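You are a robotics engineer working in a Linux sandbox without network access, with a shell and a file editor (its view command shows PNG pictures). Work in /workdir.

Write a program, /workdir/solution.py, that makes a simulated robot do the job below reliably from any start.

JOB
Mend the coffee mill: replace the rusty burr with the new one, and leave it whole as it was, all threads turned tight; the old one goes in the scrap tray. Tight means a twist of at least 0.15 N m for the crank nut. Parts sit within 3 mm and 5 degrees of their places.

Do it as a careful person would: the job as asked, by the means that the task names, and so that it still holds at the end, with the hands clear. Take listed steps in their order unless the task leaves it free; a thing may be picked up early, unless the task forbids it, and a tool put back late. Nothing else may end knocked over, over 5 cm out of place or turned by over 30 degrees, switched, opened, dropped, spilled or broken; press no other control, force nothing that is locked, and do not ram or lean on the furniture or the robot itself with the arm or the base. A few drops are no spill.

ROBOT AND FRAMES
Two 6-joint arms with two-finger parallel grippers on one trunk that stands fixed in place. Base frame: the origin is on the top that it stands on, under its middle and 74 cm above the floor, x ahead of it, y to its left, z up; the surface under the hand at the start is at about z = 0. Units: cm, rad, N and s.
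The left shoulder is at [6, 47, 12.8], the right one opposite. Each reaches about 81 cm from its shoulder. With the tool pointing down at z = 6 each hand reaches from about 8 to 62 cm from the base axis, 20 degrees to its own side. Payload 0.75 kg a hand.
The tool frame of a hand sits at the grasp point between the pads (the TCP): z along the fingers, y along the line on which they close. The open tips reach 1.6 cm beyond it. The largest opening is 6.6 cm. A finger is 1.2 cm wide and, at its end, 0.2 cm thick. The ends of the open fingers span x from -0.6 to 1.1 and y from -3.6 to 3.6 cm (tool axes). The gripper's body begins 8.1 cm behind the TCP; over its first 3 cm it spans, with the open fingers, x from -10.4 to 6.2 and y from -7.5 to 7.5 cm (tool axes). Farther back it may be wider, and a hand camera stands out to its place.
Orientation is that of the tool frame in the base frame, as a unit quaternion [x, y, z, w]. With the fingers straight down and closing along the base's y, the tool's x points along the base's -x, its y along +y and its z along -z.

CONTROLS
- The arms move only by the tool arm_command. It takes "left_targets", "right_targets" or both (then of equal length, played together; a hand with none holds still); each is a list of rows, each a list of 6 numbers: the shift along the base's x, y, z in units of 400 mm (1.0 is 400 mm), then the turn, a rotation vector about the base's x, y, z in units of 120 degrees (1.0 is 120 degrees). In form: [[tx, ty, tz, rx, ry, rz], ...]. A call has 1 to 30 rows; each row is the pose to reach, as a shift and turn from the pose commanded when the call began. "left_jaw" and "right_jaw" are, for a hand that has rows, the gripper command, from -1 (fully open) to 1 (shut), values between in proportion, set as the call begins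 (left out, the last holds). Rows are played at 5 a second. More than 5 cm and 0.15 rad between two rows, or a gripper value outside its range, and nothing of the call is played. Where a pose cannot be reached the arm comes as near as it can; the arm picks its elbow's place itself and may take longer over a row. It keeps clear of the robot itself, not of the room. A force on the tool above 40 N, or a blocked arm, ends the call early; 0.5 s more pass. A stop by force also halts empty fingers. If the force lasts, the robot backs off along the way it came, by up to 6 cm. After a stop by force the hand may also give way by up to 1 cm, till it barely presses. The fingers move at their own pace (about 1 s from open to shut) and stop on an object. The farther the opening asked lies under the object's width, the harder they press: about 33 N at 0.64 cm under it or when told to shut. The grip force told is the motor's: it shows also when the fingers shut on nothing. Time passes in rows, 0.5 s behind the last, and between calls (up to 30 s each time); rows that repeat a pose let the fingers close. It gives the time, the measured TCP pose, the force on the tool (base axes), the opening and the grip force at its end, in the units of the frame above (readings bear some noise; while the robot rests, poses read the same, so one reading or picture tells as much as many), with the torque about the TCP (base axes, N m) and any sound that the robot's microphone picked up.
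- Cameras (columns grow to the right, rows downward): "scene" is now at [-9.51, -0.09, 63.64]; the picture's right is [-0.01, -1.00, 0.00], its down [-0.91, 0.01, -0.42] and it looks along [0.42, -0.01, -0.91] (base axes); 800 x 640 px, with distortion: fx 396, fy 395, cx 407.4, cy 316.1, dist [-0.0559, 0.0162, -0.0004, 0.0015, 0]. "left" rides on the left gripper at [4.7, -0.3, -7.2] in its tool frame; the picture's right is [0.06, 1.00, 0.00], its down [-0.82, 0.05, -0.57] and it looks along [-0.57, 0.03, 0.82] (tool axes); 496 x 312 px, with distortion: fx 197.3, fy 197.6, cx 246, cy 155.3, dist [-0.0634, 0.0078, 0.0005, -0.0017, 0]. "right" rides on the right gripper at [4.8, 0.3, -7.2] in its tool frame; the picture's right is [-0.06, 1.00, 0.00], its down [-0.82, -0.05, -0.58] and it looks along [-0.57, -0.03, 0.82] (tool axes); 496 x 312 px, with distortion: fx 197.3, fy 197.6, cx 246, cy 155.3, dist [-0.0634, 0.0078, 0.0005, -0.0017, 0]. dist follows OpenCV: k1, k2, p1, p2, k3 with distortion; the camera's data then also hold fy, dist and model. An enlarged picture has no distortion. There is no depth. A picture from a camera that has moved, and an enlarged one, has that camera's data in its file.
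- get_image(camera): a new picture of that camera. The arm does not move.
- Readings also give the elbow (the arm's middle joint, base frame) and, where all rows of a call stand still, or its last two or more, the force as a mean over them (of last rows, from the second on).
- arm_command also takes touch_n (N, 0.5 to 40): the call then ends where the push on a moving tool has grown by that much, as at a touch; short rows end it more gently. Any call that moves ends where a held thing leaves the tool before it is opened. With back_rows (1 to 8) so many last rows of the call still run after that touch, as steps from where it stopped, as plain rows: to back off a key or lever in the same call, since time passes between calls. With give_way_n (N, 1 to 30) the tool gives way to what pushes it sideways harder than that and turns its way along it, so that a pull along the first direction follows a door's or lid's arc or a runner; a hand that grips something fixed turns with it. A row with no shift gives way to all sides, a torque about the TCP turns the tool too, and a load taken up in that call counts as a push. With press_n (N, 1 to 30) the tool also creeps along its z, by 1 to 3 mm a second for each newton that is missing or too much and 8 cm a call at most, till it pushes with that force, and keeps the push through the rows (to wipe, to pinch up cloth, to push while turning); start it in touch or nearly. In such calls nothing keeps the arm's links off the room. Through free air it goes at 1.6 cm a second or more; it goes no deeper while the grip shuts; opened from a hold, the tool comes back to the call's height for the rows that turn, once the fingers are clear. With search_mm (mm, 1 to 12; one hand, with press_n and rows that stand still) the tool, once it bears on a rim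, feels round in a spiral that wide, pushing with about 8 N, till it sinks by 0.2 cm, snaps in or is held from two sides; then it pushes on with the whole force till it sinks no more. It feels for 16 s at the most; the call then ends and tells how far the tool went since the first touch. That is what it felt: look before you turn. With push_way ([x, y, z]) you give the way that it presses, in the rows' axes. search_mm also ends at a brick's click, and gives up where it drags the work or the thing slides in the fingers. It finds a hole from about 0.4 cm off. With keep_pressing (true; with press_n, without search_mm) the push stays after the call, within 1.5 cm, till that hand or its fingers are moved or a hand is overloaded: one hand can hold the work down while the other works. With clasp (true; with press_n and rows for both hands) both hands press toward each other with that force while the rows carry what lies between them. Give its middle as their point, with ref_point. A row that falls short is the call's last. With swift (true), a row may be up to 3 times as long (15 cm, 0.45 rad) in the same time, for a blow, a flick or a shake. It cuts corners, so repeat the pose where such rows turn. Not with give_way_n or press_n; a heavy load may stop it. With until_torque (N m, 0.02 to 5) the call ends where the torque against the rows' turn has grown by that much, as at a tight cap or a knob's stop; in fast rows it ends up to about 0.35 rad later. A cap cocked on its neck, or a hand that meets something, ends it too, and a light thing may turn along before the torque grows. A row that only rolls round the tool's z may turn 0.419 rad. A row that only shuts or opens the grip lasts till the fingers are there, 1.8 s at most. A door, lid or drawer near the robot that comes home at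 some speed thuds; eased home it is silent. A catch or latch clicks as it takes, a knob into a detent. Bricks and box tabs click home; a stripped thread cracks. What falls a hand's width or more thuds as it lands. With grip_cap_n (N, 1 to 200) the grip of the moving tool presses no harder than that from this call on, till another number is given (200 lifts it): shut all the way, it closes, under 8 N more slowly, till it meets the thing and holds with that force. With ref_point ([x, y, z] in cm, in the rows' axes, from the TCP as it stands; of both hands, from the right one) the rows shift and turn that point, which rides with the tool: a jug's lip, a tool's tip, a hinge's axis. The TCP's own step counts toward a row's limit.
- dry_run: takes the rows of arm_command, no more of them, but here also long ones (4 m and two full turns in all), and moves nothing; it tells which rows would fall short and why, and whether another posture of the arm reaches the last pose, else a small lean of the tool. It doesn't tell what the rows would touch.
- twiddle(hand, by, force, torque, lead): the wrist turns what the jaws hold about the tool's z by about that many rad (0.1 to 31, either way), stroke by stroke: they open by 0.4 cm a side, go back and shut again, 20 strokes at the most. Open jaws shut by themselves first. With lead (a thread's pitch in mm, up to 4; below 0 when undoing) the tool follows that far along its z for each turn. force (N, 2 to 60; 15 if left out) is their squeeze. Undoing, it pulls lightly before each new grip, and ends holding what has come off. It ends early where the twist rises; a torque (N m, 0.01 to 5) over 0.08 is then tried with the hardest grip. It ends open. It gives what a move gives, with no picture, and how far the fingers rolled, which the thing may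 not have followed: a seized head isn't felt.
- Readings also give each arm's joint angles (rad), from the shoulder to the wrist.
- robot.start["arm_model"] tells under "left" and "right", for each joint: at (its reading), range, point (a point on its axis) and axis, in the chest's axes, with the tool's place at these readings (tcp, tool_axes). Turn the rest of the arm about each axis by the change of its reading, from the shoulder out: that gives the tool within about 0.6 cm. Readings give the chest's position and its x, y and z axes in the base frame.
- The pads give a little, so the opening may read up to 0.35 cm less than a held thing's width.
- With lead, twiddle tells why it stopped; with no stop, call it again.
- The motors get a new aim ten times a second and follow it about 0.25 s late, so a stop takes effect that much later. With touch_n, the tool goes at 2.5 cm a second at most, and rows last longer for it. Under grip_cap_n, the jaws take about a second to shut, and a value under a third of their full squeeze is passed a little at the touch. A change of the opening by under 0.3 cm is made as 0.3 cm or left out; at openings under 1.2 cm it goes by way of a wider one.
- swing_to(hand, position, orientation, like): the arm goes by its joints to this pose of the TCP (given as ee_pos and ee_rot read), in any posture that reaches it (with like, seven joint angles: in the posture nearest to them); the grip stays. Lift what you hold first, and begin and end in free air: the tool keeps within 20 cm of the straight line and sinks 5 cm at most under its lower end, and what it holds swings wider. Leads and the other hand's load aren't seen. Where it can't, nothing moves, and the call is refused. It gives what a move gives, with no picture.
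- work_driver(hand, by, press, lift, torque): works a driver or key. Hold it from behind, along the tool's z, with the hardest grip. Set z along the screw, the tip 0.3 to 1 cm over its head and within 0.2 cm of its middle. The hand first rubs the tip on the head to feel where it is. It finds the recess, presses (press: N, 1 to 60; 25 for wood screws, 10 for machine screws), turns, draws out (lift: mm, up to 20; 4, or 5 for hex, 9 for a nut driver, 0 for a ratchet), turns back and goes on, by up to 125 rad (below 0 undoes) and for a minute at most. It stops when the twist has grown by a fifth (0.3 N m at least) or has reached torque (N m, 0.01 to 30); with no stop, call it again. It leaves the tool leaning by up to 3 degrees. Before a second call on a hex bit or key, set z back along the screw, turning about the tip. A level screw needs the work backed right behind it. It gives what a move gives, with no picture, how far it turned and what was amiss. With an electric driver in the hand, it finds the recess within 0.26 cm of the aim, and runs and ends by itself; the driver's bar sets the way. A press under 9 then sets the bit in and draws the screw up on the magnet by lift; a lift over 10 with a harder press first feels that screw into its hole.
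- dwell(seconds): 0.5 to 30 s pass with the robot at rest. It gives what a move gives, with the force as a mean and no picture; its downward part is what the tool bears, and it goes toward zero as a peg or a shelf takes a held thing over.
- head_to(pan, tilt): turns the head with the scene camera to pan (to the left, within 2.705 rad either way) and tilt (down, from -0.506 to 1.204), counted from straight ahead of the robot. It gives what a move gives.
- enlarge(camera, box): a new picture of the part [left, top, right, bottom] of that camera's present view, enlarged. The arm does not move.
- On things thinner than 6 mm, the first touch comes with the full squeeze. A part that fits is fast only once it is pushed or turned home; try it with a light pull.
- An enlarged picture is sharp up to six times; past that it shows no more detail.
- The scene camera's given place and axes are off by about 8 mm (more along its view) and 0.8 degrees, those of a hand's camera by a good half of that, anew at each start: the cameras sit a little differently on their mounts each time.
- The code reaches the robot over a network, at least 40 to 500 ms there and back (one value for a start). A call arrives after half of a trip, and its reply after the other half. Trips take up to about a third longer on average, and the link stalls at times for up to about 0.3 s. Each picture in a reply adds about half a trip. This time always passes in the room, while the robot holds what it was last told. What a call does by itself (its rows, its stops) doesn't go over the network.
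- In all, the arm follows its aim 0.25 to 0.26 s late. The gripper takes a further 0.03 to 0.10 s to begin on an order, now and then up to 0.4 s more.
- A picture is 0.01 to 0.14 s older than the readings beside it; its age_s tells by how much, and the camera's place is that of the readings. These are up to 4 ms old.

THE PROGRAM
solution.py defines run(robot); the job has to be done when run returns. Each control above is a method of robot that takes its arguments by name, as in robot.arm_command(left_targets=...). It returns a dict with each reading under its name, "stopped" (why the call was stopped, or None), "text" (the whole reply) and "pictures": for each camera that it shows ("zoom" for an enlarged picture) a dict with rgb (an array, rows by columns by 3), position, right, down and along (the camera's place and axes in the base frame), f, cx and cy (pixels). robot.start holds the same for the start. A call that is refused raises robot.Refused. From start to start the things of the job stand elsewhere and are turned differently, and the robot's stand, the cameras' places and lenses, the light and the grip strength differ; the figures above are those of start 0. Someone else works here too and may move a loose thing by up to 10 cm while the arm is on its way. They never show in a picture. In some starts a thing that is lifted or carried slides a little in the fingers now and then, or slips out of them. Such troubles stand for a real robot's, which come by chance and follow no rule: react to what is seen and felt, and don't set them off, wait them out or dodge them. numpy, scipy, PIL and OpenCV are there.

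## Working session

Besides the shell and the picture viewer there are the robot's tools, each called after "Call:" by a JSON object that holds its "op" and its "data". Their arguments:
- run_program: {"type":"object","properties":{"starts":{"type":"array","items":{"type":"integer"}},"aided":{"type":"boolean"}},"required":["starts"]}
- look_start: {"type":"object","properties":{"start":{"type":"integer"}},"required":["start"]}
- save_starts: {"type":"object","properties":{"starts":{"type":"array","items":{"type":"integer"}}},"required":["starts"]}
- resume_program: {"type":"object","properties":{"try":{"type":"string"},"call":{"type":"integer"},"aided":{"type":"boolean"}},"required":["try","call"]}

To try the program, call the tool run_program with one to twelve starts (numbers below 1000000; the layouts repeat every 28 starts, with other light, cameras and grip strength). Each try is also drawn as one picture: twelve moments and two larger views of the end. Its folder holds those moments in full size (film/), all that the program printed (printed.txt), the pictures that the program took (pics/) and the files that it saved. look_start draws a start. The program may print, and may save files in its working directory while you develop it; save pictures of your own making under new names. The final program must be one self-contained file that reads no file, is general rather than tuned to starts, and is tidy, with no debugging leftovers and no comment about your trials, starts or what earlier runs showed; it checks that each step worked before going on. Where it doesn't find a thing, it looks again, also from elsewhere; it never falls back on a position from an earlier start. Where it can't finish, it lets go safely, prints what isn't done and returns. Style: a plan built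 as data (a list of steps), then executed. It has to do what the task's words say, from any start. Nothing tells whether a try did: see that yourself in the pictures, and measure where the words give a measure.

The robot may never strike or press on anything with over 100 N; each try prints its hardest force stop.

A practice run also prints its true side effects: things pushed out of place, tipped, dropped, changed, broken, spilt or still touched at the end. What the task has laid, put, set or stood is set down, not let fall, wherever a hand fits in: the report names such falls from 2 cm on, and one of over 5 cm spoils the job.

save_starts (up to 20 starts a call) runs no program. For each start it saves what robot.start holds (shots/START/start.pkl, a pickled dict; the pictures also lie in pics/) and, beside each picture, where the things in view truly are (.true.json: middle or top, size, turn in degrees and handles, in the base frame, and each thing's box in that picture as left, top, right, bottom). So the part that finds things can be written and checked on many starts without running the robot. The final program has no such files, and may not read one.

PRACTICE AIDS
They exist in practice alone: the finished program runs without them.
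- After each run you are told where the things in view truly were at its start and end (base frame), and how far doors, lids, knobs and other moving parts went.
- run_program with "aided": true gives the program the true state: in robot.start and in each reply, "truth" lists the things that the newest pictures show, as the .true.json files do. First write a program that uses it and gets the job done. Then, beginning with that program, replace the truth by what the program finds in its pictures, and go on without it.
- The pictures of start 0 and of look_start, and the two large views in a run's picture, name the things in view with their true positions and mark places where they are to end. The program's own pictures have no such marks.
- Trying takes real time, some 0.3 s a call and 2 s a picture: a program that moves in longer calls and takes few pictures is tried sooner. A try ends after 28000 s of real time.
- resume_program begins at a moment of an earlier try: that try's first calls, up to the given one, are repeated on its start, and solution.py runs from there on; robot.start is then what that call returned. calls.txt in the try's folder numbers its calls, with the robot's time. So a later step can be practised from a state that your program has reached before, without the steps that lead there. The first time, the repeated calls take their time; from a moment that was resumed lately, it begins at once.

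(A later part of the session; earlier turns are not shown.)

```bash
cd /workdir && cat job.py
```

```text
# ---------------------------------------------------------------- the job

PLAN = [
    ("survey", "new burr"),
    ("unscrew", "nut"),
    ("park", "nut"),
    ("park", "crank"),
    ("park", "ring"),
    ("park", "sleeve"),
    ("park", "hopper"),
    ("scrap", "rusty burr"),
    ("install", "new burr"),
    ("install", "hopper"),
    ("install", "sleeve"),
    ("install", "ring"),
    ("install", "crank"),
    ("install", "nut"),
    ("tighten", "nut"),
    ("finish", "rusty burr"),
]

PITCH = 0.12
THREAD = 0.75
STROKE = np.radians(240)
TIGHT = 0.15
CRANK_GRIP = np.radians(67.5)
CRANK_DRAG = np.radians(2)
TURNS = np.radians([0, 45, -45, 90, -90, 135, -135, 180])

# A way to grip or to put down: lay is how the tool will be turned when the part is put down again.
Option = namedtuple("Option", "cost tool width lay")


def backed(tool, distance):
    return tool @ rigid((0, 0, -distance))


def top_tool(part, place, yaw, tilt=0.0):
    """The tool's pose for gripping a part that stands at this place."""
    return placed(place[:3, 3] + (0, 0, part.grip - 1), yaw) @ rigid(turn=(0, tilt, 0)) @ DOWN @ rigid((-0.15, 0, -1))


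def top_grips(hand, part, place):
    """The ways to grip a part that stands at this place, the plain ones first; the others lean the tool."""
    if part.crank:
        yaws = [(yaw_of(place) + way * hand.side * CRANK_GRIP, 1 + way) for way in (-1, 1)]
    else:
        step = np.pi / 3 if part.name == "hopper" else np.pi / 6
        first = yaw_of(place) if part.period else 0
        yaws = [(yaw, 0.5 * abs(yaw)) for yaw in wrap(first + np.arange(0, 6.2, step))]
    return [Option(cost + 9 * abs(tilt), top_tool(part, place, yaw, tilt), part.width, rigid(turn=(0, tilt, 0)) @ DOWN if tilt else DOWN)
            for tilt in (0, 0.4, -0.4, -0.7) for yaw, cost in yaws]


def righting_grips(part):
    """The ways to grip a fallen part with the tool leaning one way, to put it down leaning the other."""
    _, about_y, y, z, width = part.fall
    axis = part.place[:3, 2]
    lean, heading = np.arccos(axis[2]), np.arctan2(axis[1], axis[0])
    if about_y == 180:
        ways = [(0, yaw_of(part.place) + turn, (0, 0, 0), (roll, 0, 0)) for turn in (np.pi / 2, -np.pi / 2) for roll in (0.84, -0.84)]
    else:
        swings = [(heading + turn, 0, 0.6, -0.88) for turn in (TURNS if axis[2] < -0.8 else [0])] + [(heading + np.pi, 1, -0.85, 0.6)]
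        ways = [(cost + 3 * (1 - share), yaw, (0, share * first, 0), (0, np.clip(last, share * first - lean, share * first + lean), 0))
                for yaw, cost, first, last in swings for share in (1, 0.65, 0.3)]
    point = carry(part.place, (0, y, z))
    return [Option(cost + 0.1 * abs(wrap(yaw)), placed(point, yaw) @ rigid(turn=first) @ DOWN @ rigid((-0.3, 0, -0.85)),
                   width, rigid(turn=last) @ DOWN) for cost, yaw, first, last in ways]


class Bench:
    """The hands, the mill and its parts, and the ways of finding where they are."""

    def __init__(self, robot):
        self.robot, self.parts = robot, make_parts()
        self.stack = [self.parts[name] for name in ("rusty burr", "hopper", "sleeve", "ring", "crank", "nut")]
        self.hands = Hand(robot, "left"), Hand(robot, "right")
        self.worker, self.scene_mill, self.first_scene, self.work_top = self.hands[1], np.eye(4), None, None
        self.rise, self.resets = 0.0, 0

    def other(self, hand):
        return self.hands[hand is self.hands[0]]

    def nearer(self, point):
        return self.hands[int(point[1] < 2.5)]

    def on_mill(self, name):
        return self.parts[name] in self.stack

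    def rest(self, *hands):
        """Takes empty hands out of the way."""
        for hand in hands:
            goal = upright((24, 33 * hand.side, 27))
            if np.linalg.norm(gap(hand.pose, goal) * (1, 1, 1, 10, 10, 10)) > 2.5:
                hand.travel(goal)

    # ---- the scene

    def scene(self, box=None):
        if box is None:
            return Shot(self.robot.get_image(camera="scene")["pictures"]["scene"])
        return Shot(self.robot.enlarge(camera="scene", box=box)["pictures"]["zoom"], self.first_scene.top)

    def aligned(self, shot, hand):
        """A scene picture, shifted so that the mill stands in it where this hand has seen it."""
        shot = copy.copy(shot)
        shot.pose, shot.clear = rigid(hand.mill[:3, 3] - self.scene_mill[:3, 3]) @ shot.pose, shot.clear.copy()
        return shot

    def scene_tile(self, point, reach):
        """An enlarged scene picture of the work top round a point."""
        whole = self.first_scene
        uv = whole.project(carry(inv(whole.pose), grid((reach, reach), (reach, reach), (0, 1)) + point))
        box = np.clip(np.r_[uv.min(axis=0), uv.max(axis=0)].round(), 0, np.tile(whole.size, 2))
        return self.aligned(self.scene(box.tolist()), self.worker)

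    def seek(self, find, what):
        """Finds something in a scene picture without the hands in it, turning the head where need be."""
        self.rest(*self.hands)
        pan, tilt = self.robot.start["head pan, tilt"]
        found = find(self.scene())
        for turn in (0.35, -0.35):
            if found is None:
                self.robot.head_to(pan=pan + turn, tilt=tilt)
                found = find(self.scene())
                self.robot.head_to(pan=pan, tilt=tilt)
        if found is None:
            raise Mishap(f"the {what} is not to be seen")
        return found

    def seek_mill(self):
        """Tells the hands where the scene camera sees the mill, if that is a new place."""
        mill = self.seek(lambda shot: mill_in_scene(shot, self.on_mill("hopper")), "mill")
        dbg("scene mill", mill[:3, 3], np.degrees(yaw_of(mill)))
        if np.linalg.norm(gap(mill, self.scene_mill) * (1, 1, 1, 0, 0, 10)) > 1.5:
            for hand in self.hands:
                hand.expect(rigid(hand.mill[:3, 3] - self.scene_mill[:3, 3]) @ mill)
            self.scene_mill, self.worker = mill, self.nearer(mill[:2, 3])

    def map_work_top(self):
        """Keeps a picture of the scene as it is at first, and the cells on which a part can lie."""
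        self.first_scene = self.scene()
        self.work_top = largest_patch(bare_cells(self.first_scene, False, False)) & (np.linalg.norm(MAP, axis=-1) > 5)
        for hand in self.hands:
            self.work_top &= np.linalg.norm(MAP - hand.shoulder[:2], axis=-1) > 9

    def solids(self, hand, skip):
        """Points round each thing whose place is known, but for one part."""
        solids = [carry(hand.mill, MILL_BOX), carry(hand.mill, SPINDLE)]
        for part in self.parts.values():
            place = hand.mill @ placed((0, 0, part.seat), part.home_yaw or 0) if part in self.stack else part.place
            if part is not skip and place is not None:
                solids.append(carry(place, part.hull))
        return solids

    def masked(self, shot, solids, margin):
        for points in solids:
            wider = points[:, None] + grid((margin, margin), (margin, margin), (0, 1))
            shot.cover(carry(inv(shot.pose), wider.reshape(-1, 3)))
        return shot

    def relief(self, hand, skip, fresh=False):
        """How high things stand on each cell of the map, but for one part. What is not bare is taken for a tray."""
        solids = self.solids(hand, skip)
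        first = self.masked(self.aligned(self.first_scene, hand), solids, 0.6)
        bare = bare_cells(first, True, False)
        if fresh:
            bare = bare_cells(self.masked(self.aligned(self.scene(), hand), solids, 0.6), bare, bare)
        rims = 1.6 + widened(is_red(top_view(first, 1.0)) * top_view(first, 1.0, first.clear), 1.0)
        heights = np.float32(np.where(bare, 0, np.where(distance_transform_edt(~bare) * CELL < 2.2, rims, 0.4)))
        heights[0] = 40
        for points in sorted(solids, key=lambda points: points[:, 2].max()):
            cv2.fillConvexPoly(heights, cv2.convexHull(np.column_stack(cells_of(points)[::-1])), points[:, 2].max())
        return heights

    def choose(self, hand, part, options):
        """The cheapest option that keeps the hand clear of things and is in its reach, or None."""
        heights = widened(self.relief(hand, part), 0.4)
        costs = [each.cost + 4 * overlap(heights, carry(each.tool, hand_points(each.width + 1.6))) for each in options]
        for index in np.argsort(costs)[:20]:
            tool = options[index].tool
            if hand.reaches([*hand.route(backed(tool, 5.5)), backed(tool, 2.5), backed(tool, -0.7)]):
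                dbg("choose", hand.name, tool[:3, 3], np.degrees([hand.yaw(tool), tilt_of(tool)]), options[index].cost, costs[index], min(costs))
                return options[index]
        dbg("choose none", hand.name)
        return None

    # ---- the mill

    def mill_outline(self, mill):
        curves = body_outline(mill, self.on_mill("hopper"))
        if self.on_mill("hopper"):
            curves += [c.weighed(0.4) for c in rim(mill @ rigid((0, 0, PLATE_Z)))]
        if not self.on_mill("nut"):
            curves += tip_outline(mill)
        elif self.rise == 0:
            curves += nut_outline(mill @ rigid((0, 0, self.parts["nut"].seat)))[:3]
        return curves

    def glance(self, hand, margin=1.0):
        """Looks at the mill from where the hand is; gives the picture if the mill is in it."""
        shot = hand.look(carry(hand.mill, MILL_BOX + SPINDLE), margin)
        if hand.part:
            shot.cover(carry(inv(hand.mount) @ hand.hold, hand.part.hull))
        return shot if hand.sight(shot, self.mill_outline) or hand.sight(shot, self.mill_outline, shifted=True) else None

    def sight(self, hand, margin=1.0):
        shot = self.glance(hand, margin) or self.glance(hand, margin + 4)
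        if shot is None:
            raise Mishap("the mill is not where it was")
        return shot

    def view_mill(self, hand, yaw, height, **options):
        """Goes over the mill and looks at it, once more if it has been moved."""
        self.rest(self.other(hand))
        for _ in range(3):
            was = hand.mill
            hand.travel(hand.mill @ upright((0, 0, height), yaw) @ rigid((1.5, 0, 0)), **options)
            shot = self.sight(hand)
            if np.linalg.norm(gap(hand.mill, was)[:2]) < 1.5:
                break
        return shot

    def inspect(self, hand, part, shot, play=0.25):
        """The part's pose in the mill's frame, from this picture of the mill or else from other sides."""
        low = part.seat + self.rise * (part.name == "nut") - play
        high = TIP_Z if part.tumbled else low + 2 * play
        lean = 0.05 if part.crank else 0.01
        for yaw in (None, -hand.side * 0.8, hand.side * 0.5):
            if yaw is not None:
                shot = self.view_mill(hand, yaw, 23)
            guess = inv(shot.pose) @ hand.mill @ placed((0, 0, (low + high) / 2), part.home_yaw or 0)
            fit = find_part(shot, part, guess, (0.1, 0.1, (high - low) / 2), [0.05, 0.05, 0.3, lean, lean, 0.1], np.pi)
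            if fit and fit.share > (0.5 if part.tumbled else 0.4):
                part.tumbled = False
                return inv(hand.mill) @ shot.pose @ fit.pose
        part.tumbled = True
        self.search(part)
        self.stack.remove(part)
        raise Mishap(f"the {part.name} is not on the spindle")

    def crank_turn(self, hand):
        """How the crank stands in the mill's frame while the nut clamps it."""
        for yaw in (-0.6, 0.0, 0.9):
            shot = self.view_mill(hand, yaw, 24.5, opening=6.6)
            fit = find_clamped_crank(shot, inv(shot.pose) @ raised(hand.mill, self.parts["crank"].seat))
            dbg("crank", fit.share, fit.support, np.degrees(yaw_of(inv(hand.mill) @ shot.pose @ fit.pose)), tru("crank"))
            if fit.share > 0.45 and fit.support > 18:
                return yaw_of(inv(hand.mill) @ shot.pose @ fit.pose)
        raise Mishap("the crank is not to be seen")

    # ---- loose parts

    def spot(self, shot, hand, part, point, reach):
        """The best fit of a loose part within reach of a point, with its place; or None."""
        for fit in find_loose(self.masked(shot, self.solids(hand, part) + part.decoys, 0.1), part, point, reach):
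            fit.place = shot.pose @ fit.pose
            if fit.score > 0.55 and self.work_top[cells_of(carry(fit.place, part.hull.mean(axis=0)))]:
                return fit
        return None

    def see(self, hand, part, reach):
        """Looks with the hand round the part's place, and corrects that; tells whether the part was seen."""
        middle = part.middle()
        fit = self.spot(hand.look(carry(part.place, part.hull), reach), hand, part, middle, reach + 2.3 * part.crank + part.tumbled)
        if fit:
            part.place, part.fall = fit.place, fit.fall
        return fit is not None

    def new_things(self, part):
        """Up to three points of the top where something lies that was not there at first."""
        first = self.aligned(self.first_scene, self.worker)
        now = self.masked(self.aligned(self.scene(), self.worker), self.solids(self.worker, part) + part.decoys, 0.8)
        colours = top_view(first, 1)
        arms = cv2.erode(np.uint8((light(colours) < 0.35) & (np.abs(warmth(colours)) < 0.2)), np.ones((4, 4)))
        gain = (detail(now) - 1.3 * detail(first) - 0.004) * (1 - widened(arms, 3)) * self.work_top
        cells = np.insert(MAP.reshape(-1, 2), 2, 0, axis=1)
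        dbg("new", [(*cells[i, :2].round().tolist(), round(float(gain.ravel()[i]), 4)) for i in peaks(cells, gain.ravel(), 6, 5)])
        return cells[peaks(cells, gain.ravel(), 6, 3)]

    def search(self, part):
        """Looks for a part where something new lies, then all over the top, then with the hands round the mill."""
        def from_above(point, reach):
            return self.spot(self.scene_tile(point, reach + 2), self.worker, part, point, reach)

        def from_hand(hand):
            point = hand.mill[:3, 3] + (7, 8 * hand.side, 0)
            hand.travel(upright(point + (-3, 6 * hand.side, 21), -hand.side * 0.6))
            fit = self.spot(hand.look(np.array([point]), 15), hand, part, point, 14)
            self.rest(hand)
            return fit

        self.rest(*self.hands)
        for looks in ((from_above(point, 4 + 1.2 * part.hull[:, 0].max()) for point in self.new_things(part)),
                      (from_above((x, y, 0), 15) for x in (34, 8) for y in (-41, -14, 14, 41)),
                      (from_hand(hand) for hand in self.hands)):
            best = None
            for fit in filter(None, looks):
                best = fit if best is None or fit.score > best.score else best
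                if best.score > 0.8:
                    break
            if best:
                part.place, part.fall = best.place, best.fall
                return
        part.decoys = []
        raise Mishap(f"the {part.name} is not to be seen")

    def locate(self, hand, part):
        """Brings the open hand over a loose part and finds how it lies; tells whether it is in reach."""
< truncated lines 312-432 >
...ed(hand.pose, 3), pace=1.0)
            if self.check_hold(hand):
                return True
            self.put_aside(hand)
        raise Mishap(f"the {part.name} does not come to sit well in the fingers")

    def take(self, hand, part):
        """Gets a part into this hand, passed on by the other one if it is out of reach."""
        other = self.other(hand)
        if self.pick(hand, part):
            return
        if self.pick(other, part):
            self.put_aside(other, shared=True)
            part.place = rigid(hand.mill[:3, 3] - other.mill[:3, 3]) @ part.place
            self.rest(other)
            if self.pick(hand, part):
                return
        if part not in self.stack:
            part.place, part.decoys = None, [*part.decoys, carry(part.place, part.hull)]
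        raise Mishap(f"the {part.name} is out of reach")

    def resting_tool(self, hand):
        """The tool's pose, at no yaw, that rests the held part on a level top at the origin."""
        attitude = hand.lay @ hand.hold
        if attitude[2, 2] > 0.97:
            attitude = placed((0, 0, 0), yaw_of(attitude))
        tool = attitude @ inv(hand.hold)
        hull = carry(attitude, hand.part.hull)
        lowest = min(hull[:, 2].min(), carry(tool, hand_points(hand.width + 1.6))[:, 2].min())
        return rigid(-np.r_[hull.mean(axis=0)[:2], lowest]) @ tool

    def put_aside(self, hand, shared=False):
        """Puts the held part down where it has room, near the mill; shared: within reach of both hands."""
        heights = self.relief(hand, hand.part, fresh=True)
        margins = [(widened(heights, margin), weight) for margin, weight in ((0.8, 12), (1.6, 3), (2.8, 0.6))]
        cells = np.insert(MAP[::2, ::2].reshape(-1, 2), 2, 0, axis=1)
        away = np.linalg.norm(cells - hand.mill[:3, 3], axis=1)
        cost = away + 3 * np.maximum(14.5 - away, 0) + 12 * (np.abs(cells[:, 1]) < 10) * (not shared)
        cost += 1.5 * np.maximum(22 - np.linalg.norm(cells, axis=1), 0) + np.maximum(9 - cells[:, 0], 0)
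        fit = (np.linalg.norm(cells, axis=1) > 14) & (cells[:, 0] > 5)
        for arm in self.hands if shared else [hand]:
            reach = np.linalg.norm(cells[:, :2] - arm.shoulder[:2], axis=1)
            cost += 3 * np.maximum(reach - 52, 0) + 2 * np.maximum(24 - reach, 0)
            fit &= reach < 55.5
        cells, cost, options = cells[fit], cost[fit], []
        for turn in TURNS:
            tool = placed((0, 0, 0), turn) @ self.resting_tool(hand)
            hull = carry(tool @ hand.hold, hand.part.hull[::2])
            points = np.vstack([hull * (1, 1, 0), (0, 0, 0), carry(tool, hand_points(hand.width + 1.6))])
            total = cost + sum(weight * overlap(wide, cells[:, None] + points) for wide, weight in margins)
            total += (4 if hand.lay is DOWN else 0.5) * abs(turn)
            options += [Option(total[i], rigid(cells[i]) @ tool, hand.width, None) for i in peaks(cells, 1 / total, 5, 2)]
        self.set_down(hand, options)

    def set_down(self, hand, options):
        """Lowers the held part to the best of these places, lets go and looks whether it stands there."""
        part, option = hand.part, self.choose(hand, hand.part, options)
        if option is None:
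            raise Mishap(f"there is no room for the {part.name}")
        place = option.tool @ hand.hold
        hand.travel(raised(option.tool, 2.5))
        sure = self.check_hold(hand)
        goal = place @ inv(hand.hold)
        hand.go(raised(goal, 0.8), pace=1.0, rest=False)
        hand.go(raised(goal, -0.3), pace=0.3)
        dbg("down", hand, goal)
        self.let_go(hand)
        part.place, part.tumbled, hand.trim = place, not sure, hand.trim * sure
        hand.go(raised(goal, 5.5), pace=1.5)
        if sure and not self.see(hand, part, 2):
            part.tumbled = True

    def thread_on(self, hand):
        """Lowers the held part over the spindle, down to its seat."""
        part, yaw = hand.part, yaw_of(DOWN @ hand.hold)
        if part.period and part.home_yaw is not None:
            yaw += wrap(part.home_yaw + CRANK_DRAG * part.crank - yaw, part.period)
        lean = CRANK_LEAN if part.crank else np.eye(4)
        seat = part.seat + THREAD * (part.name == "nut")

        def over(z):
            return hand.mill @ placed((0, 0, z), yaw) @ inv(hand.hold @ lean)

        hand.travel(over(TIP_Z + 2.2) @ rigid((0, 8 * hand.side, 0) if part.name == "hopper" else (-2.2, 0, 0)))
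        if not self.check_hold(hand) or hand.hold[2, 2] > -0.97:
            raise Mishap(f"the {part.name} sits badly in the fingers")
        self.sight(hand)
        hand.go(over(TIP_Z + 2.2), over(TIP_Z + 0.7))
        for _ in range(3):
            goal = over(TIP_Z + 0.7)
            hand.settle(goal, 0.05)
            self.check_hold(hand)
            if np.linalg.norm(gap(over(TIP_Z + 0.7), goal)[:2]) < 0.06:
                break
        dbg("over", hand, over(TIP_Z + 0.7))
        for depth in (0.8, 1.2):
            hand.go(over(TIP_Z - depth), pace=0.25)
            self.check_hold(hand)
            foot = inv(hand.mill) @ hand.pose @ hand.hold @ lean
            dbg("in", hand, over(TIP_Z - depth))
            dbg("foot", foot[:3, 3], np.degrees(foot[:2, 2]))
            if foot[2, 3] < max(TIP_Z - 0.55, seat + 0.2):
                break
        else:
            raise Mishap(f"the {part.name} does not go over the spindle")
        if part.name != "nut":
            hand.go(over(seat - 0.25), pace=0.5)
            dbg("seat", hand, over(seat))
        self.let_go(hand)
        self.stack.append(part)

    def check_seat(self, hand, part):
        """Sees that the part sits at its height on the spindle, and turns it to how it stood before."""
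        for _ in range(4):
            if np.linalg.norm(gap(hand.pose, hand.mill)[:2]) < 2.5:
                hand.go(raised(hand.pose, 21.5 - hand.pose[2, 3]), pace=2.0)
                shot = self.sight(hand)
            else:
                shot = self.view_mill(hand, -hand.side * CRANK_GRIP * part.crank, 22.5)
            seat, wrong = self.inspect(hand, part, shot, 0.6), 0.0
            if part.period and part.home_yaw is not None:
                wrong = wrap(yaw_of(seat) - part.home_yaw - CRANK_DRAG * part.crank, part.period)
            dbg("sits", seat[2, 3] - part.seat, np.degrees(wrong))
            if seat[2, 3] < part.seat + 0.35 and abs(wrong) < (0.03 if part.crank else 0.05):
                return
            tool = self.grip_on_spindle(hand, part, seat)
            tool[2, 3] = part.seat + part.grip
            hand.go(tool @ rigid(turn=(0, 0, wrong)), pace=0.4)
            self.let_go(hand)
            self.stack.append(part)
        raise Mishap(f"the {part.name} does not sit well")

    def recover(self):
        """After a mishap: gets the hands into free air, puts down what they hold, and looks for the mill anew."""
        for hand in self.hands:
            hand.trim = np.zeros(6)
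            hand.sync()
            part, at_spindle = hand.part, np.linalg.norm(gap(hand.pose, hand.mill)[:2]) < 2.5
            if part and not hand.holds():
                hand.part, part.tumbled = None, True
                if at_spindle:
                    self.stack.append(part)
                    self.rise -= 0.1 * (part.name == "nut")
            if not hand.part:
                hand.jaws(min(max(hand.opening + 1, 3.4), 6.6))
            if at_spindle:
                hand.go(raised(hand.pose, max(0, TIP_Z + 1.8 + (part.grip if part else 2) - hand.pose[2, 3])), pace=0.9)
        for hand in self.hands:
            if hand.part:
                self.put_aside(hand)
        self.seek_mill()


class Job(Handler):
    """The steps of the plan. Each can be begun again after a mishap."""

    def survey(self, burr):
        """Each hand looks at the mill from several sides; then the new burr is found."""
        self.seek_mill()
        self.map_work_top()
        helper = self.other(self.worker)
        for yaw in (1.5, 0.5):
            helper.travel(helper.mill @ upright((0, 7 * helper.side, 23), -helper.side * yaw))
            self.sight(helper, 5)
        for yaw, height in ((0, 25), (0, 22), (1.5, 23)):
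            self.view_mill(self.worker, -self.worker.side * yaw, height)
        self.parts["crank"].home_yaw, burr.home_yaw = self.crank_turn(self.worker), 0.0
        self.search(burr)
        if not self.locate(self.nearer(burr.middle()), burr):
            burr.decoys.append(carry(burr.place, burr.hull))
            raise Mishap("the new burr is out of reach")

    def nut_height(self, hand, nut, shot):
        """How far over its seat the nut is seen to be."""
        height = self.inspect(hand, nut, shot)[2, 3] - nut.seat
        dbg("nut", height, self.rise)
        return height

    def stroke(self, hand, nut, way, **options):
        """Takes hold of the nut and turns it that way (1 undoes); tells whether it ran free to the end."""
        yaw = -hand.side * np.radians(40) - way * STROKE / 2
        if np.linalg.norm(hand.pose[:3, 3] - carry(hand.mill, (0, 0, nut.seat + nut.grip))) > 2:
            shot = self.view_mill(hand, yaw, 22, opening=4.2)
        else:
            hand.roll(yaw - hand.yaw(hand.pose), pace=0.4)
            shot = self.sight(hand)
        self.rise += 0.3 * (self.nut_height(hand, nut, shot) - self.rise)
        goal = upright(carry(hand.mill, (0, 0, nut.seat + self.rise + nut.grip)), yaw)
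        if np.linalg.norm(gap(goal, hand.pose)[:3]) > 1:
            hand.go(raised(goal, 2), goal, pace=1.0)
        hand.settle(goal, 0.1)
        self.clasp(hand, nut, 20)
        free = hand.roll(way * STROKE, rise=0.08 if way > 0 else -0.25, **options)
        dbg("turned", hand)
        hand.jaws(4.2)
        self.rise += way * PITCH * STROKE / (2 * np.pi) * free
        return free

    def clasp(self, hand, nut, force):
        hand.jaws(0, grip_cap_n=force)
        dbg("shut", hand)
        if abs(hand.opening - nut.width) > 0.3:
            raise Mishap("the fingers missed the nut")

    def pull_tight(self, hand, nut):
        """Creeps on with the hardest grip; gives the twist reached beyond the wrist's friction."""
        def creep():
            hand.roll(-0.04)
            return hand.last[hand.name + "_torque"][2]

        hand.roll(-hand.side * np.radians(10) - hand.yaw(hand.pose), pace=0.4)
        hand.settle(upright(carry(hand.mill, (0, 0, nut.seat + nut.grip)), hand.yaw(hand.pose)), 0.1)
        friction = np.mean([creep() for _ in range(6)][2:])
        self.clasp(hand, nut, 200)
        readings, best = [friction], 0.0
        for _ in range(24):
            readings.append(creep())
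            twist = np.mean(readings[-2:]) - friction
            best = max(best, twist)
            if best > 1.7 * TIGHT or (best > 1.3 * TIGHT and twist < best - 0.08):
                break
        dbg("twist", friction, best, np.array(readings), hand.opening)
        hand.jaws(4.2)
        return best

    def unscrew(self, nut):
        for _ in range(18):
            if nut not in self.stack or self.rise >= THREAD + 0.07:
                self.rise = THREAD
                return
            self.stroke(self.worker, nut, 1)
        raise Mishap("the nut does not come up")

    def park(self, part):
        if part.name == "nut" and self.rise < THREAD:
            self.unscrew(part)
        self.take(self.worker, part)
        self.put_aside(self.worker)

    def scrap(self, part):
        """Stands the part in the scrap tray, until it is seen there."""
        for _ in range(4):
            middle, filled = self.seek(tray_in_scene, "scrap tray")
            dbg("tray", middle, filled)
            if filled and part not in self.stack:
                return
            hand = self.nearer(middle)
            self.take(hand, part)
            middle = middle + hand.mill[:3, 3] - self.scene_mill[:3, 3]
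            self.set_down(hand, [Option(abs(turn), placed(middle, turn) @ self.resting_tool(hand), hand.width, None) for turn in TURNS])
        raise Mishap(f"the {part.name} is not in the scrap tray")

    def install(self, part):
        if part not in self.stack:
            self.take(self.worker, part)
            self.thread_on(self.worker)
        if part.name == "nut":
            self.rise = THREAD
            self.nut_height(self.worker, part, self.view_mill(self.worker, 0, 22))
        else:
            self.check_seat(self.worker, part)

    def tighten(self, nut):
        """Turns the nut down and tight; begins anew if the crank has been dragged from its place."""
        hand, crank = self.worker, self.parts["crank"]
        if nut not in self.stack:
            self.check_seat(hand, crank)
            self.install(nut)
        for _ in range(20):
            free = self.stroke(hand, nut, -1, pace=0.2, until_torque=0.17)
            if (not free or self.rise < -0.15) and self.pull_tight(hand, nut) > 1.3 * TIGHT:
                break
        else:
            raise Mishap("the nut does not come tight")
        hand.go(raised(hand.pose, 3))
        if self.nut_height(hand, nut, self.sight(hand)) > 0.3:
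            raise Mishap("the nut binds before it is down")
        self.rise = 0.0
        if abs(wrap(self.crank_turn(hand) - crank.home_yaw)) > np.radians(4):
            self.resets += 1
            if self.resets > 2:
                raise Mishap("the crank does not point as it did")
            self.park(nut)
            self.tighten(nut)

    def finish(self, burr):
        """Sees that the old burr is still in the tray, and takes the hands away."""
        self.scrap(burr)
        self.rest(*self.hands)

    def attempt(self, *actions):
        """Tells whether the actions went through without a mishap."""
        try:
            for action in actions:
                action()
            return True
        except (Mishap, self.robot.Refused) as mishap:
            print("mishap:", mishap)
            dbg("MISHAP", mishap)
            return False

    def do(self, step, name):
        def action():
            getattr(self, step)(self.parts[name])

        return self.attempt(action) or any(self.attempt(self.recover, action) for _ in range(6))

    def give_up(self):
        """Puts down what is held, by touch if it finds no better way, and takes the hands away."""
        self.attempt(self.recover)
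        for hand in self.hands:
            if hand.part:
                self.attempt(lambda: hand.go(raised(hand.pose, 1.7 - hand.pose[2, 3]), pace=0.5, touch_n=12))
                self.attempt(lambda: self.let_go(hand))
            self.attempt(lambda: self.rest(hand))


def run(robot):
    job = Job(robot)
    for index, (step, name) in enumerate(PLAN):
        if not job.do(step, name):
            job.give_up()
            print("not done:", "; ".join(f"{step} ({name})" for step, name in PLAN[index:]))
            return
    print("done")
```

```bash
cd /workdir && sed -n 308,436p job.py
```

```text
        raise Mishap(f"the {part.name} is not to be seen")

    def locate(self, hand, part):
        """Brings the open hand over a loose part and finds how it lies; tells whether it is in reach."""
        for _ in range(6):
            if part.place is None:
                self.search(part)
            middle = part.middle()
            place = placed(middle) if part.fall else placed(part.place[:3, 3] * (1, 1, 0), yaw_of(part.place))
            over = self.choose(hand, part, top_grips(hand, part, raised(place, 2 * part.tumbled)))
            if over is None:
                return False
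            self.rest(self.other(hand))
            hand.travel(backed(over.tool, 5.5), opening=6.6 if part.tumbled else part.width + 1.6)
            if self.see(hand, part, 3):
                if np.linalg.norm(part.middle() - middle) < 1.5:
                    return True
                continue
            hand.go(raised(hand.pose, np.clip(hand.ceiling(hand.pose) - hand.pose[2, 3] - 1, 0, 8)))
            if not self.see(hand, part, 13):
                part.decoys += [carry(part.place, part.hull)] * part.tumbled
                part.place, part.tumbled = None, True
        raise Mishap(f"the {part.name} is not to be found")


class Handler(Bench):
    """Takes parts, puts them down and threads them on the spindle."""

    def check_hold(self, hand):
        """Finds how the part sits in the fingers; tells whether that could be seen."""
        part = hand.part
        if not hand.holds():
            raise Mishap(f"the {part.name} is not in the fingers")
        if hand.lay is not DOWN:
            return False
        shot = hand.look(carry(hand.pose @ hand.hold, part.hull), 0.6)
        for reach, lean in (((0.5, 0.5, 0.36), 0.025), ((0.9, 0.3, 0.84), 0.1)):
            fit = find_part(shot, part, inv(hand.mount) @ hand.hold, reach, [0.3, 0.3, 0.2, lean, lean, 0.1], 8 * lean)
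            if fit and fit.share > 0.4:
                hand.hold = hand.mount @ fit.pose
                return True
        return False

    def grip(self, hand, part, option):
        """Comes at a part along the fingers and takes hold."""
        hand.go(backed(option.tool, 2), opening=min(option.width + 1.6, 6.6))
        hand.settle(backed(option.tool, 2), 0.12)
        hand.lower(option.tool, 0.7)
        dbg("at", hand, option.tool)
        before, part.tumbled = hand.pose, True
        if np.linalg.norm(gap(option.tool, before)[:3]) > 0.6:
            raise Mishap(f"the fingers do not get round the {part.name}")
        hand.jaws(0, grip_cap_n=200)
        dbg("shut", hand)
        if abs(hand.opening - option.width) > (0.7 if part.fall else 0.3):
            raise Mishap(f"the fingers missed the {part.name}")
        place = part.place if part.period or part.fall else placed(part.place[:3, 3], hand.yaw(before))
        hand.part, hand.hold, hand.width, hand.lay = part, inv(before) @ place, hand.opening, option.lay
        hand.hold[1, 3] *= bool(part.fall)
        part.place, part.fall, part.tumbled, part.decoys = None, None, False, []

    def let_go(self, hand):
        hand.jaws(min(hand.width + 1.6, 6.6))
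        hand.part = None

    def grip_on_spindle(self, hand, part, seat):
        """Takes hold of a part that was seen at this pose in the mill's frame; gives the tool's pose."""
        z = max(seat[2, 3] - 0.35, part.seat + self.rise * (part.name == "nut"))
        part.place, part.fall = hand.mill @ placed((0, 0, z), yaw_of(seat)), None
        yaw = yaw_of(part.place) - hand.side * CRANK_GRIP if part.crank else wrap(yaw_of(part.place), part.period) if part.period else 0
        tool = top_tool(part, part.place, yaw)
        self.grip(hand, part, Option(0, tool, part.width, DOWN))
        self.stack.remove(part)
        return tool

    def take_off(self, hand, part):
        """Lifts the uppermost part off the spindle."""
        shot = self.view_mill(hand, -hand.side * CRANK_GRIP * part.crank, 22.5, opening=part.width + 1.6)
        seat = self.inspect(hand, part, shot)
        if part.home_yaw is None:
            part.home_yaw = yaw_of(seat)
        tool = self.grip_on_spindle(hand, part, seat)
        hand.go(raised(tool, TIP_Z + 1.8 + part.grip - tool[2, 3]), pace=0.9)
        self.check_hold(hand)
        if part.name == "nut" and not self.glance(hand):
            hand.go(tool, pace=0.3)
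            self.let_go(hand)
            self.stack.append(part)
            self.rise -= 0.2
            raise Mishap("the nut is still on its thread")

    def aim_anew(self, hand, part, option):
        """The same grip of a fallen part, shifted by what the leaning hand sees."""
        hand.travel(backed(option.tool, 5.5), opening=6.6)
        place, fall = part.place, part.fall
        if self.see(hand, part, 1.5) and part.fall == fall and place[:3, 2] @ part.place[:3, 2] > 0.9:
            shift = carry(part.place, (0, *fall[2:4])) - carry(place, (0, *fall[2:4]))
            dbg("anew", shift)
            if np.linalg.norm(shift) < 1.2:
                part.place = rigid(shift) @ place
                return option._replace(tool=rigid(shift) @ option.tool)
        part.place, part.fall = place, fall
        return option

    def pick(self, hand, part):
        """Picks a part up, first standing it up in the open if need be; tells whether it was in reach."""
        if part in self.stack:
            if hand is not self.worker and hand.ceiling(hand.mill) < 24.5:
                return False
            self.take_off(hand, part)
            return True
        for _ in range(6):
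            if not self.locate(hand, part):
                return False
            option = self.choose(hand, part, righting_grips(part) if part.fall else top_grips(hand, part, part.place))
            if option is None:
                return False
            if part.fall:
                option = self.aim_anew(hand, part, option)
            elif np.linalg.norm(gap(backed(option.tool, 5.5), hand.pose)[3:]) > 0.3:
                hand.travel(backed(option.tool, 5.5))
                self.see(hand, part, 1.5)
                option = min(top_grips(hand, part, part.place), key=lambda each: np.linalg.norm(gap(each.tool, option.tool)[3:]))
            self.grip(hand, part, option)
            hand.go(raised(hand.pose, 3), pace=1.0)
            if self.check_hold(hand):
                return True
            self.put_aside(hand)
        raise Mishap(f"the {part.name} does not come to sit well in the fingers")
```

```bash
cd /workdir && cat arm.py; cat dev.py; cat lg.sh
```

```text
# ---------------------------------------------------------------- the arms

JOINTS = [0, 1, 3, 4, 5, 6]
ARM_LENGTH = 59.0
HAND_LENGTH = 20.0


class Mishap(Exception):
    """Something did not go as expected."""


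def between(a, b, pace, turn_pace, least=1):
    """Evenly spaced poses after a, up to b."""
    step = gap(b, a)
    count = max(least, int(np.ceil(max(np.linalg.norm(step[:3]) / pace, np.linalg.norm(step[3:]) / turn_pace))))
    return [moved(a, step * (i + 1) / count) for i in range(count)]


def upright(point, yaw=0.0):
    """A tool pose with the fingers down; the camera looks from behind towards yaw."""
    return placed(point, yaw) @ DOWN


def rows_of(steps):
    return (np.array(steps) / np.repeat([40, np.radians(120)], 3)).tolist()


class Arm:
    """Moves one arm through true poses, allowing for its joints' offsets, sag and friction."""

    def __init__(self, robot, name):
        self.robot, self.name, self.side = robot, name, 1 if name == "left" else -1
        self.model = robot.start["arm_model"][name]
        self.chest = rigid(robot.start["chest position"])
        self.shoulder = carry(self.chest, self.model["point"][1])
        self.offsets, self.trim, self.way = np.zeros(6), np.zeros(6), np.zeros(6)
        self.note(robot.start)
        self.sync()

    def note(self, reply):
        self.last, key = reply, self.name + "_"
        self.read = rigid(reply[key + "ee_pos"], Rotation.from_quat(reply[key + "ee_rot"]).as_rotvec())
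        self.angles = np.array(reply[key + "joint angles"])[JOINTS]
        self.opening = reply[key + "opening"]
        return reply

    def chain(self, angles):
        """The tool's pose at these angles, and how it shifts and turns for one rad of each joint."""
        pose, axes, points = self.chest, [], []
        for i, angle in zip(JOINTS, angles):
            axis, point = unit(np.array(self.model["axis"][i])), np.array(self.model["point"][i])
            axes.append(pose[:3, :3] @ axis)
            points.append(carry(pose, point))
            pose = pose @ rigid(point, axis * (angle - self.model["at"][i])) @ rigid(-point)
        pose = pose @ rigid(self.model["tcp"], Rotation.from_matrix(np.transpose(self.model["tool_axes"])).as_rotvec())
        return pose, np.vstack([np.cross(axes, pose[:3, 3] - points).T, np.transpose(axes)])

    def bias(self, angles, offsets):
        """What takes a pose as it is read to the true one."""
        return self.chain(angles + offsets)[0] @ inv(self.chain(angles)[0])

    @property
    def pose(self):
        return self.bias(self.angles, self.offsets) @ self.read

    def yaw(self, pose):
        """The yaw of a tool pose, counted within the wrist's range."""
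        x, y = pose[:2, 3] - self.shoulder[:2]
        return np.arctan2(y, x) + wrap(yaw_of(pose @ DOWN) - np.arctan2(y, x))

    def ceiling(self, pose):
        """How high the TCP gets over the place of this pose, with the fingers down."""
        room = ARM_LENGTH ** 2 - np.sum((pose[:2, 3] - self.shoulder[:2]) ** 2)
        return self.shoulder[2] - HAND_LENGTH + np.sqrt(max(room, 0))

    def lead(self, slopes, way):
        """How far each joint's aim must lie from it, to move that way against weight and friction."""
        reach = np.linalg.norm(slopes[:2, 0])
        middle = np.array([0, -0.52 * reach, -5, 0, 0, 0])
        friction = np.array([2.5, 2 + 0.42 * reach, 6, 2.5, 5, 3.5])
        return (middle + friction * way) / 1000 + self.trim

    def resting_aim(self):
        """The command that keeps the arm where it is."""
        slopes = self.chain(self.angles)[1]
        return moved(self.read, slopes @ self.lead(slopes, 0))

    def sync(self):
        """Makes the commanded pose a known one."""
        self.aim = self.resting_aim()
        self.note(self.robot.swing_to(hand=self.name, position=self.aim[:3, 3].tolist(),
                                      orientation=Rotation.from_matrix(self.aim[:3, :3]).as_quat().tolist(),
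                                      like=self.last[self.name + "_joint angles"]))

    def command(self, steps, opening=None, **options):
        """Plays shifts and turns from the commanded pose; tells whether all were played."""
        if opening is not None:
            options[self.name + "_jaw"] = float(np.clip(1 - opening / 3.3, -1, 1))
        options[self.name + "_targets"] = rows_of(steps)
        stopped = self.note(self.robot.arm_command(**options))["stopped"]
        if "out of reach" in self.last["text"]:
            self.sync()
            raise Mishap(f"the {self.name} hand falls short")
        self.aim = self.resting_aim() if stopped else moved(self.aim, steps[-1])
        if stopped and not ("until_torque" in options and "torque" in stopped):
            raise Mishap(stopped)
        return not stopped

    def trace(self, path):
        """For each true pose of a path: the pose as it would read, the joints' angles and their slopes."""
        angles, residue = self.angles, gap(self.read, self.chain(self.angles)[0])
        for pose in path:
            for _ in range(2):
                read = inv(self.bias(angles, self.offsets)) @ pose
                end, slopes = self.chain(angles)
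                angles = angles + np.clip(np.linalg.solve(slopes, gap(read, end) - residue), -0.3, 0.3)
            yield read, angles, slopes

    def reaches(self, path):
        """Tells whether the arm can follow the path, and does so without straightening its wrist."""
        reads, angles, _ = zip(*self.trace(path))
        if min(each[4] for each in angles) < 0.25:
            return False
        steps = [gap(read, self.aim) for read in reads[::-(len(reads) // 20 + 1)][::-1]]
        return "short" not in self.robot.dry_run(**{self.name + "_targets": rows_of(steps)})["text"]

    def follow(self, path, rest=True, **options):
        """Moves through true poses, one a row. With rest, each joint ends in the middle of its friction."""
        mark, aims = self.angles, [self.aim]
        for read, angles, slopes in self.trace(path):
            turned = np.abs(angles - mark) > 0.003
            self.way = np.where(turned, np.sign(angles - mark), self.way)
            mark = np.where(turned, angles, mark)
            aims += between(aims[-1], moved(read, slopes @ self.lead(slopes, self.way)), 4.9, 0.145)
        aims = aims[1:] + aims[-1:]
        if rest:
            self.way = np.zeros(6)
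            aims.append(moved(read, slopes @ self.lead(slopes, 0)))
        while aims:
            turns = np.abs([self.yaw(aim) - self.yaw(self.aim) for aim in aims[:30]])
            count = int(np.argmax(turns > 2.8)) or len(turns)
            self.command([gap(aim, self.aim) for aim in aims[:count]], **options)
            aims = aims[count:]

    def line(self, a, b, pace):
        """Poses after a, up to b, turning the way that the wrist allows."""
        turn = self.yaw(b) - self.yaw(a)
        unturned = moved(b, np.r_[0, 0, 0, 0, 0, -turn])
        poses = between(a, unturned, pace, 0.12, max(1, int(np.ceil(abs(turn) / 0.125))))
        return [moved(pose, np.r_[0, 0, 0, 0, 0, turn * (i + 1) / len(poses)]) for i, pose in enumerate(poses)]

    def go(self, *poses, pace=3.0, **options):
        path = [self.pose]
        for pose in poses:
            path += self.line(path[-1], pose, pace)
        self.follow(path[1:], **options)

    def settle(self, goal, within, tries=6):
        """Comes at the goal again and again, every joint moving, till it is within so much of it."""
        for count in range(tries):
            miss, slopes = gap(goal, self.pose), self.chain(self.angles)[1]
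            if np.linalg.norm(miss[:2]) < within and abs(miss[2]) < 2.5 * within:
                return
            if count:
                share = 0.25 + 0.5 * ramp(np.linalg.norm(miss[:3]), 0.2, 0.5)
                self.trim = np.clip(self.trim + share * np.linalg.solve(slopes, np.clip(miss, -0.6, 0.6)), -0.02, 0.02)
            back = moved(goal, -slopes @ [0.010, 0, 0.02, 0.012, -0.025, 0.012])
            self.follow([*between(self.pose, back, 3, 0.12), back, *between(back, goal, 9, 9, 3)])

    def lower(self, goal, pace):
        """Goes down to the goal, and on by what it falls short."""
        self.go(goal, pace=pace)
        short = self.pose[2, 3] - goal[2, 3]
        if short > 0.12:
            self.go(raised(goal, -min(short, 0.35)))

    def roll(self, angle, rise=0.0, pace=0.3, **options):
        """Turns the last joint alone, anticlockwise as seen from above."""
        count = int(np.ceil(abs(angle) / pace))
        whole = np.r_[0, 0, rise, -self.aim[:3, 2] * angle]
        return self.command([whole * min(i + 1, count) / count for i in range(count + 1)], **options)

    def jaws(self, opening, **options):
        self.command(np.zeros((2, 6)), opening=opening, **options)


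class Hand(Arm):
    """An arm with its camera. Each sight of the mill improves joint offsets, camera mount and the mill's place."""

    def __init__(self, robot, name):
        pic = robot.start["pictures"][name]
        shot = Shot(pic)
        self.given = inv(rigid(robot.start[name + "_ee_pos"], Rotation.from_quat(robot.start[name + "_ee_rot"]).as_rotvec())) @ shot.pose
        super().__init__(robot, name)
        self.mount = fit_mount(shot, self.opening, self.given)[0]
        self.lens = shot
        self.mill, self.stand = np.eye(4), np.zeros(3)
        self.doubt = np.diag(np.square([0.015, 0.015, 0.02, 0.035, 0.035, 0.035, 0, 0, 0] + [0.04] * 3 + [0.006] * 3))
        self.part = self.hold = self.width = self.lay = None

    def expect(self, mill):
        """Takes the scene camera's word for where the mill stands."""
        self.mill, self.stand = mill, np.r_[mill[:2, 3], yaw_of(mill)]
        self.doubt[6:9] = self.doubt[:, 6:9] = 0
        self.doubt[6:9, 6:9] = np.diag(np.square([1.1, 1.1, 0.012]))

    def holds(self):
        return self.part is not None and abs(self.opening - self.width) < 0.45

    def look(self, points, margin):
        """A picture from the hand of these points and a margin round them, with the camera's true pose."""
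        points = carry(inv(self.pose @ self.mount), points)
        box = self.lens.box_round(points, margin)
        shot = Shot(self.robot.enlarge(camera=self.name, box=box)["pictures"]["zoom"], self.lens.top)
        shot.pose = self.pose @ self.mount
        cover_fingers(shot, inv(self.mount), self.opening)
        return shot

    def sight(self, shot, outline, shifted=False):
        """Fits the mill in a picture just taken; tells whether it was there."""
        def seen(state):
            camera = self.bias(self.angles, state[:6]) @ self.read @ rigid(state[9:12], state[12:]) @ self.mount
            return inv(camera) @ placed((*state[6:8], 0), state[8]) @ rigid((0, 0, 12))

        state = np.r_[self.offsets, self.stand, np.zeros(6)]
        doubt = self.doubt + np.diag(np.square([0.0004] * 6 + ([4, 4, 0.25] if shifted else [0.03, 0.03, 0.002]) + [0] * 6))
        middle = seen(state)
        slopes = np.column_stack([gap(inv(middle) @ seen(state + 1e-4 * e), np.eye(4)) / 1e-4 for e in np.eye(15)])
        prior = slopes @ doubt @ slopes.T + np.diag(np.square([0.03] * 3 + [0.002] * 3))
        fit = find_mill(shot, outline, middle @ rigid((0, 0, -12)), prior)
        if fit.share < 0.62 or fit.support < (60 if shifted else 15):
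            return False
        gain = doubt @ slopes.T @ inv(prior)
        self.offsets, self.stand, shift, turn = np.split(state + gain @ fit.nudge, [6, 9, 12])
        self.mount = rigid(shift, turn) @ self.mount
        self.doubt = doubt - gain @ (prior - fit.doubt) @ gain.T
        shot.pose = self.pose @ self.mount
        mill = shot.pose @ fit.pose
        self.mill = placed(carry(mill, (0, 0, 15)) - (0, 0, 15), yaw_of(mill))
        return True

    def route(self, goal):
        """The way up, across and down to the goal, high over the mill where it leads near it."""
        start, hang = self.pose, max(1.6, *carry(self.hold, self.part.hull)[:, 2]) if self.part else 1.6
        across = self.line(start, goal, 3.0)
        near = min(np.linalg.norm(pose[:2, 3] - self.mill[:2, 3]) for pose in [start, *across]) < 13.5
        level = hang + (TIP_Z + 1.8 if near else 7.0)
        path = [start.copy(), *across]
        for pose in path:
            pose[2, 3] = min(max(pose[2, 3], level), self.ceiling(pose))
        return [*between(start, path[0], 3, 0.12), *path[1:], *between(path[-1], goal, 3, 0.12)]

    def travel(self, goal, **options):
        self.follow(self.route(goal), **options)


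# ======== development wrapper
import pickle, time, traceback, io, types
np.set_printoptions(precision=2,suppress=True,linewidth=200)
D=types.SimpleNamespace(n=0,calls=0,truth=None,t=0,job=None,pic=None,loose=False)
NAMES={'nut':'crank nut','crank':'mill crank','ring':'setting ring','sleeve':'spacer sleeve','hopper':'bean hopper','rusty burr':'rusty burr','new burr':'new burr'}
def log(*a):
    with open('log.txt','a') as f: print(*[round(float(x),2) if isinstance(x,(float,np.floating)) else x for x in a],file=f)
def tru(name):
    for t in D.truth or []:
        if t['name']==NAMES.get(name,name) and 'centre' in t: return f"TRUE {t['centre']} y{t['yaw']:.0f} t{t['tilt']} z{t['foot_top_z'][0]}"
    return ''
def dbg(tag,*a):
    if a and isinstance(a[0],Arm):
        s=a[0];r=s.last;k=s.name
        e=f"err={gap(s.pose,a[1])*[1,1,1,57.3,57.3,57.3]}" if len(a)>1 else f"yaw={np.degrees(s.yaw(s.pose)):.0f}"
        log(f" {tag} {k[0]} c{D.calls} t={D.t:.0f} p={s.pose[:3,3]} {e} F={np.array(r[k+'_wrist_force'])} Tz={r[k+'_torque'][2]} o={s.opening} g={r[k+'_gripper_force']} {r['stopped'] or ''} {r.get('sound') or ''}")
    else: log(' '+tag,*a)
class Spy:
    def __init__(s,robot): s.r=robot;s.start=robot.start;s.Refused=robot.Refused
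    def __getattr__(s,k):
        def call(**kw):
            r=getattr(s.r,k)(**kw);D.calls+=1;D.t=r.get('time_s',D.t)
            for l in r['text'].split('\n'):
                if 'sound' in l.lower() or 'heard' in l.lower() or 'short' in l.lower(): log('   TEXT',D.calls,l[:200])
            if r.get('pictures'):
                D.n+=1;p=dict(list(r['pictures'].values())[0]);D.truth=r.get('truth');p.update(truth=D.truth,tag=D.step+' '+kw['camera'][0],t=D.t,calls=[]);D.pic=p
                h=D.job and dict(left=D.job.hands[0],right=D.job.hands[1]).get(kw['camera'])
                if h: p['top']=h.lens.top;p['hand']=dict(name=h.name,angles=h.angles,offsets=h.offsets,mount=h.mount,given=h.given,opening=h.opening,hold=h.hold,part=h.part and h.part.name,mill=h.mill,aim=h.aim)
                dump()
            return r
        return call
def dump(): pickle.dump(D.pic,open(f'p{D.n:03d}.pkl','wb'))
_find_part=find_part
def find_part(shot,part,guess,*a):
    f=_find_part(shot,part,guess,*a);held=[h for h in D.job.hands if h.part is part]
    D.pic['calls'].append(dict(kind='held' if held else 'part',part=part.name,guess=guess,args=a,pose=shot.pose,clear=np.packbits(shot.clear),fit=f and f.pose,mount=held[0].mount if held else None));dump()
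    if f is None: log(f'  p{D.n} {part.name} NONE',tru(part.name));return f
    Q=(held[0].mount if held else shot.pose)@f.pose
    log(f"  p{D.n} {'held' if held else 'see'} {part.name} sh={f.share:.2f} su={f.support:.0f} {Q[:3,3]} {np.degrees(np.r_[Q[:2,2],yaw_of(Q)]).round(1)}",tru(part.name))
    return f
_find_loose=find_loose
def find_loose(shot,part,point,reach):
    F=_find_loose(shot,part,point,reach)
    D.pic['calls'].append(dict(kind='loose',part=part.name,point=point,reach=reach,tumbled=part.tumbled,pose=shot.pose,clear=np.packbits(shot.clear),fit=F[0].pose if F else None,fall=F[0].fall if F else None));dump()
    if not F: log(f'  p{D.n} {D.pic["tag"][-1]} loose {part.name} NONE',tru(part.name));return F
    f=F[0];Q=shot.pose@f.pose;G=[g for g in F if g.fall!=f.fall]
    log(f"  p{D.n} {D.pic['tag'][-1]} loose {part.name} r{reach:.0f} sh={f.share:.2f} sc={f.score:.2f}",f"next={G[0].score:.2f}" if G else '',f.fall[:2] if f.fall else 'up',Q[:3,3],f"y{np.degrees(yaw_of(Q)):.0f}",tru(part.name))
    return F
_find_mill=find_mill
def find_mill(shot,outline,guess,doubt):
    f=_find_mill(shot,outline,guess,doubt);D.mf=f
    if D.job and D.pic: D.pic['calls'].append(dict(kind='mill',guess=guess,doubt=doubt,stack=[p.name for p in D.job.stack],rise=D.job.rise,clear=np.packbits(shot.clear),fit=f.pose,pose=shot.pose));dump()
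    return f
_sight=Hand.sight
def sight(s,shot,outline,shifted=False):
    ok=_sight(s,shot,outline,shifted);f=D.mf
    log(f"  p{D.n} mill {s.name[0]} {'' if ok else 'FAIL'}{'SHIFTED' if shifted else ''} sh={f.share:.2f} su={f.support:.0f} d={f.nudge*[1,1,1,57.3,57.3,57.3]} at={s.mill[:3,3]} {np.degrees(yaw_of(s.mill)):.1f}",tru('coffee mill'))
    return ok
Hand.sight=sight
class Pk(pickle.Pickler):
    def persistent_id(s,o):
        if isinstance(o,Spy): return 'robot'
        if o is DOWN: return 'DOWN'
        if isinstance(o,(type,types.FunctionType)) and globals().get(getattr(o,'__name__','')) is o and o.__module__==__name__: return o.__name__
def run(robot):
    spy=Spy(robot);first=0;D.step='init'
    if RESUME:
        u=pickle.Unpickler(open(RESUME,'rb'));u.persistent_load=lambda k:spy if k=='robot' else globals()[k]
        job,first,D.n,D.calls,spy.start=u.load()
        for h in job.hands: h.lens=Shot(spy.start['pictures'][h.name])
    else: job=Job(spy)
    D.job=job
    try:
        for i,(step,name) in list(enumerate(PLAN))[first:LAST]:
            D.step=f'{step} {name}';log(f'STEP {i} {D.step} call={D.calls} t={D.t:.0f} pics={D.n}')
            Pk(open(f's{i}.pkl','wb')).dump((job,i,D.n,D.calls,spy.start))
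            if not job.do(step,name): log('GAVE UP');job.give_up();break
        log(f'END call={D.calls} t={D.t:.0f} pics={D.n}',*[np.degrees(h.offsets) for h in job.hands])
        Pk(open(f's{i+1}.pkl','wb')).dump((job,i+1,D.n,D.calls,spy.start))
    except Exception: log(traceback.format_exc())
#!/bin/bash
# lg.sh run before after [pattern]
grep -B${2:-3} -A${3:-4} "${4:-MISHAP}" runs/$1/log.txt | sed -E 's/ +/ /g;s/\[ /[/g;s/; the commanded.*//;s/ Tz=/ T/;s/ li=/ l/;s/ su=/ /;s/ sh=/ /;s/TRUE/T/' | cut -c1-${W:-150}
```

```bash
cd /workdir && grep -n "MISHAP" runs/031_start42/log.txt | head; ls runs/031_start42 | head -40; cat runs/031_start42/printed.txt | head -30
```

```text
390: MISHAP the nut is not on the spindle
427: MISHAP the fingers missed the nut
486: MISHAP the nut is out of reach
502: MISHAP the nut is not to be seen
518: MISHAP the nut is not to be seen
534: MISHAP the nut is not to be seen
550: MISHAP the nut is not to be seen
calls.txt
film
film.png
log.txt
p001.pkl
p002.pkl
p003.pkl
p004.pkl
p005.pkl
p006.pkl
p007.pkl
p008.pkl
p009.pkl
p010.pkl
p011.pkl
p012.pkl
p013.pkl
p014.pkl
p015.pkl
p016.pkl
p017.pkl
p018.pkl
p019.pkl
p020.pkl
p021.pkl
p022.pkl
p023.pkl
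p024.pkl
p025.pkl
p026.pkl
p027.pkl
p028.pkl
p029.pkl
p030.pkl
p031.pkl
p032.pkl
p033.pkl
p034.pkl
p035.pkl
p036.pkl
mishap: the nut is not on the spindle
mishap: the fingers missed the nut
mishap: the nut is out of reach
mishap: the nut is not to be seen
mishap: the nut is not to be seen
mishap: the nut is not to be seen
mishap: the nut is not to be seen
```

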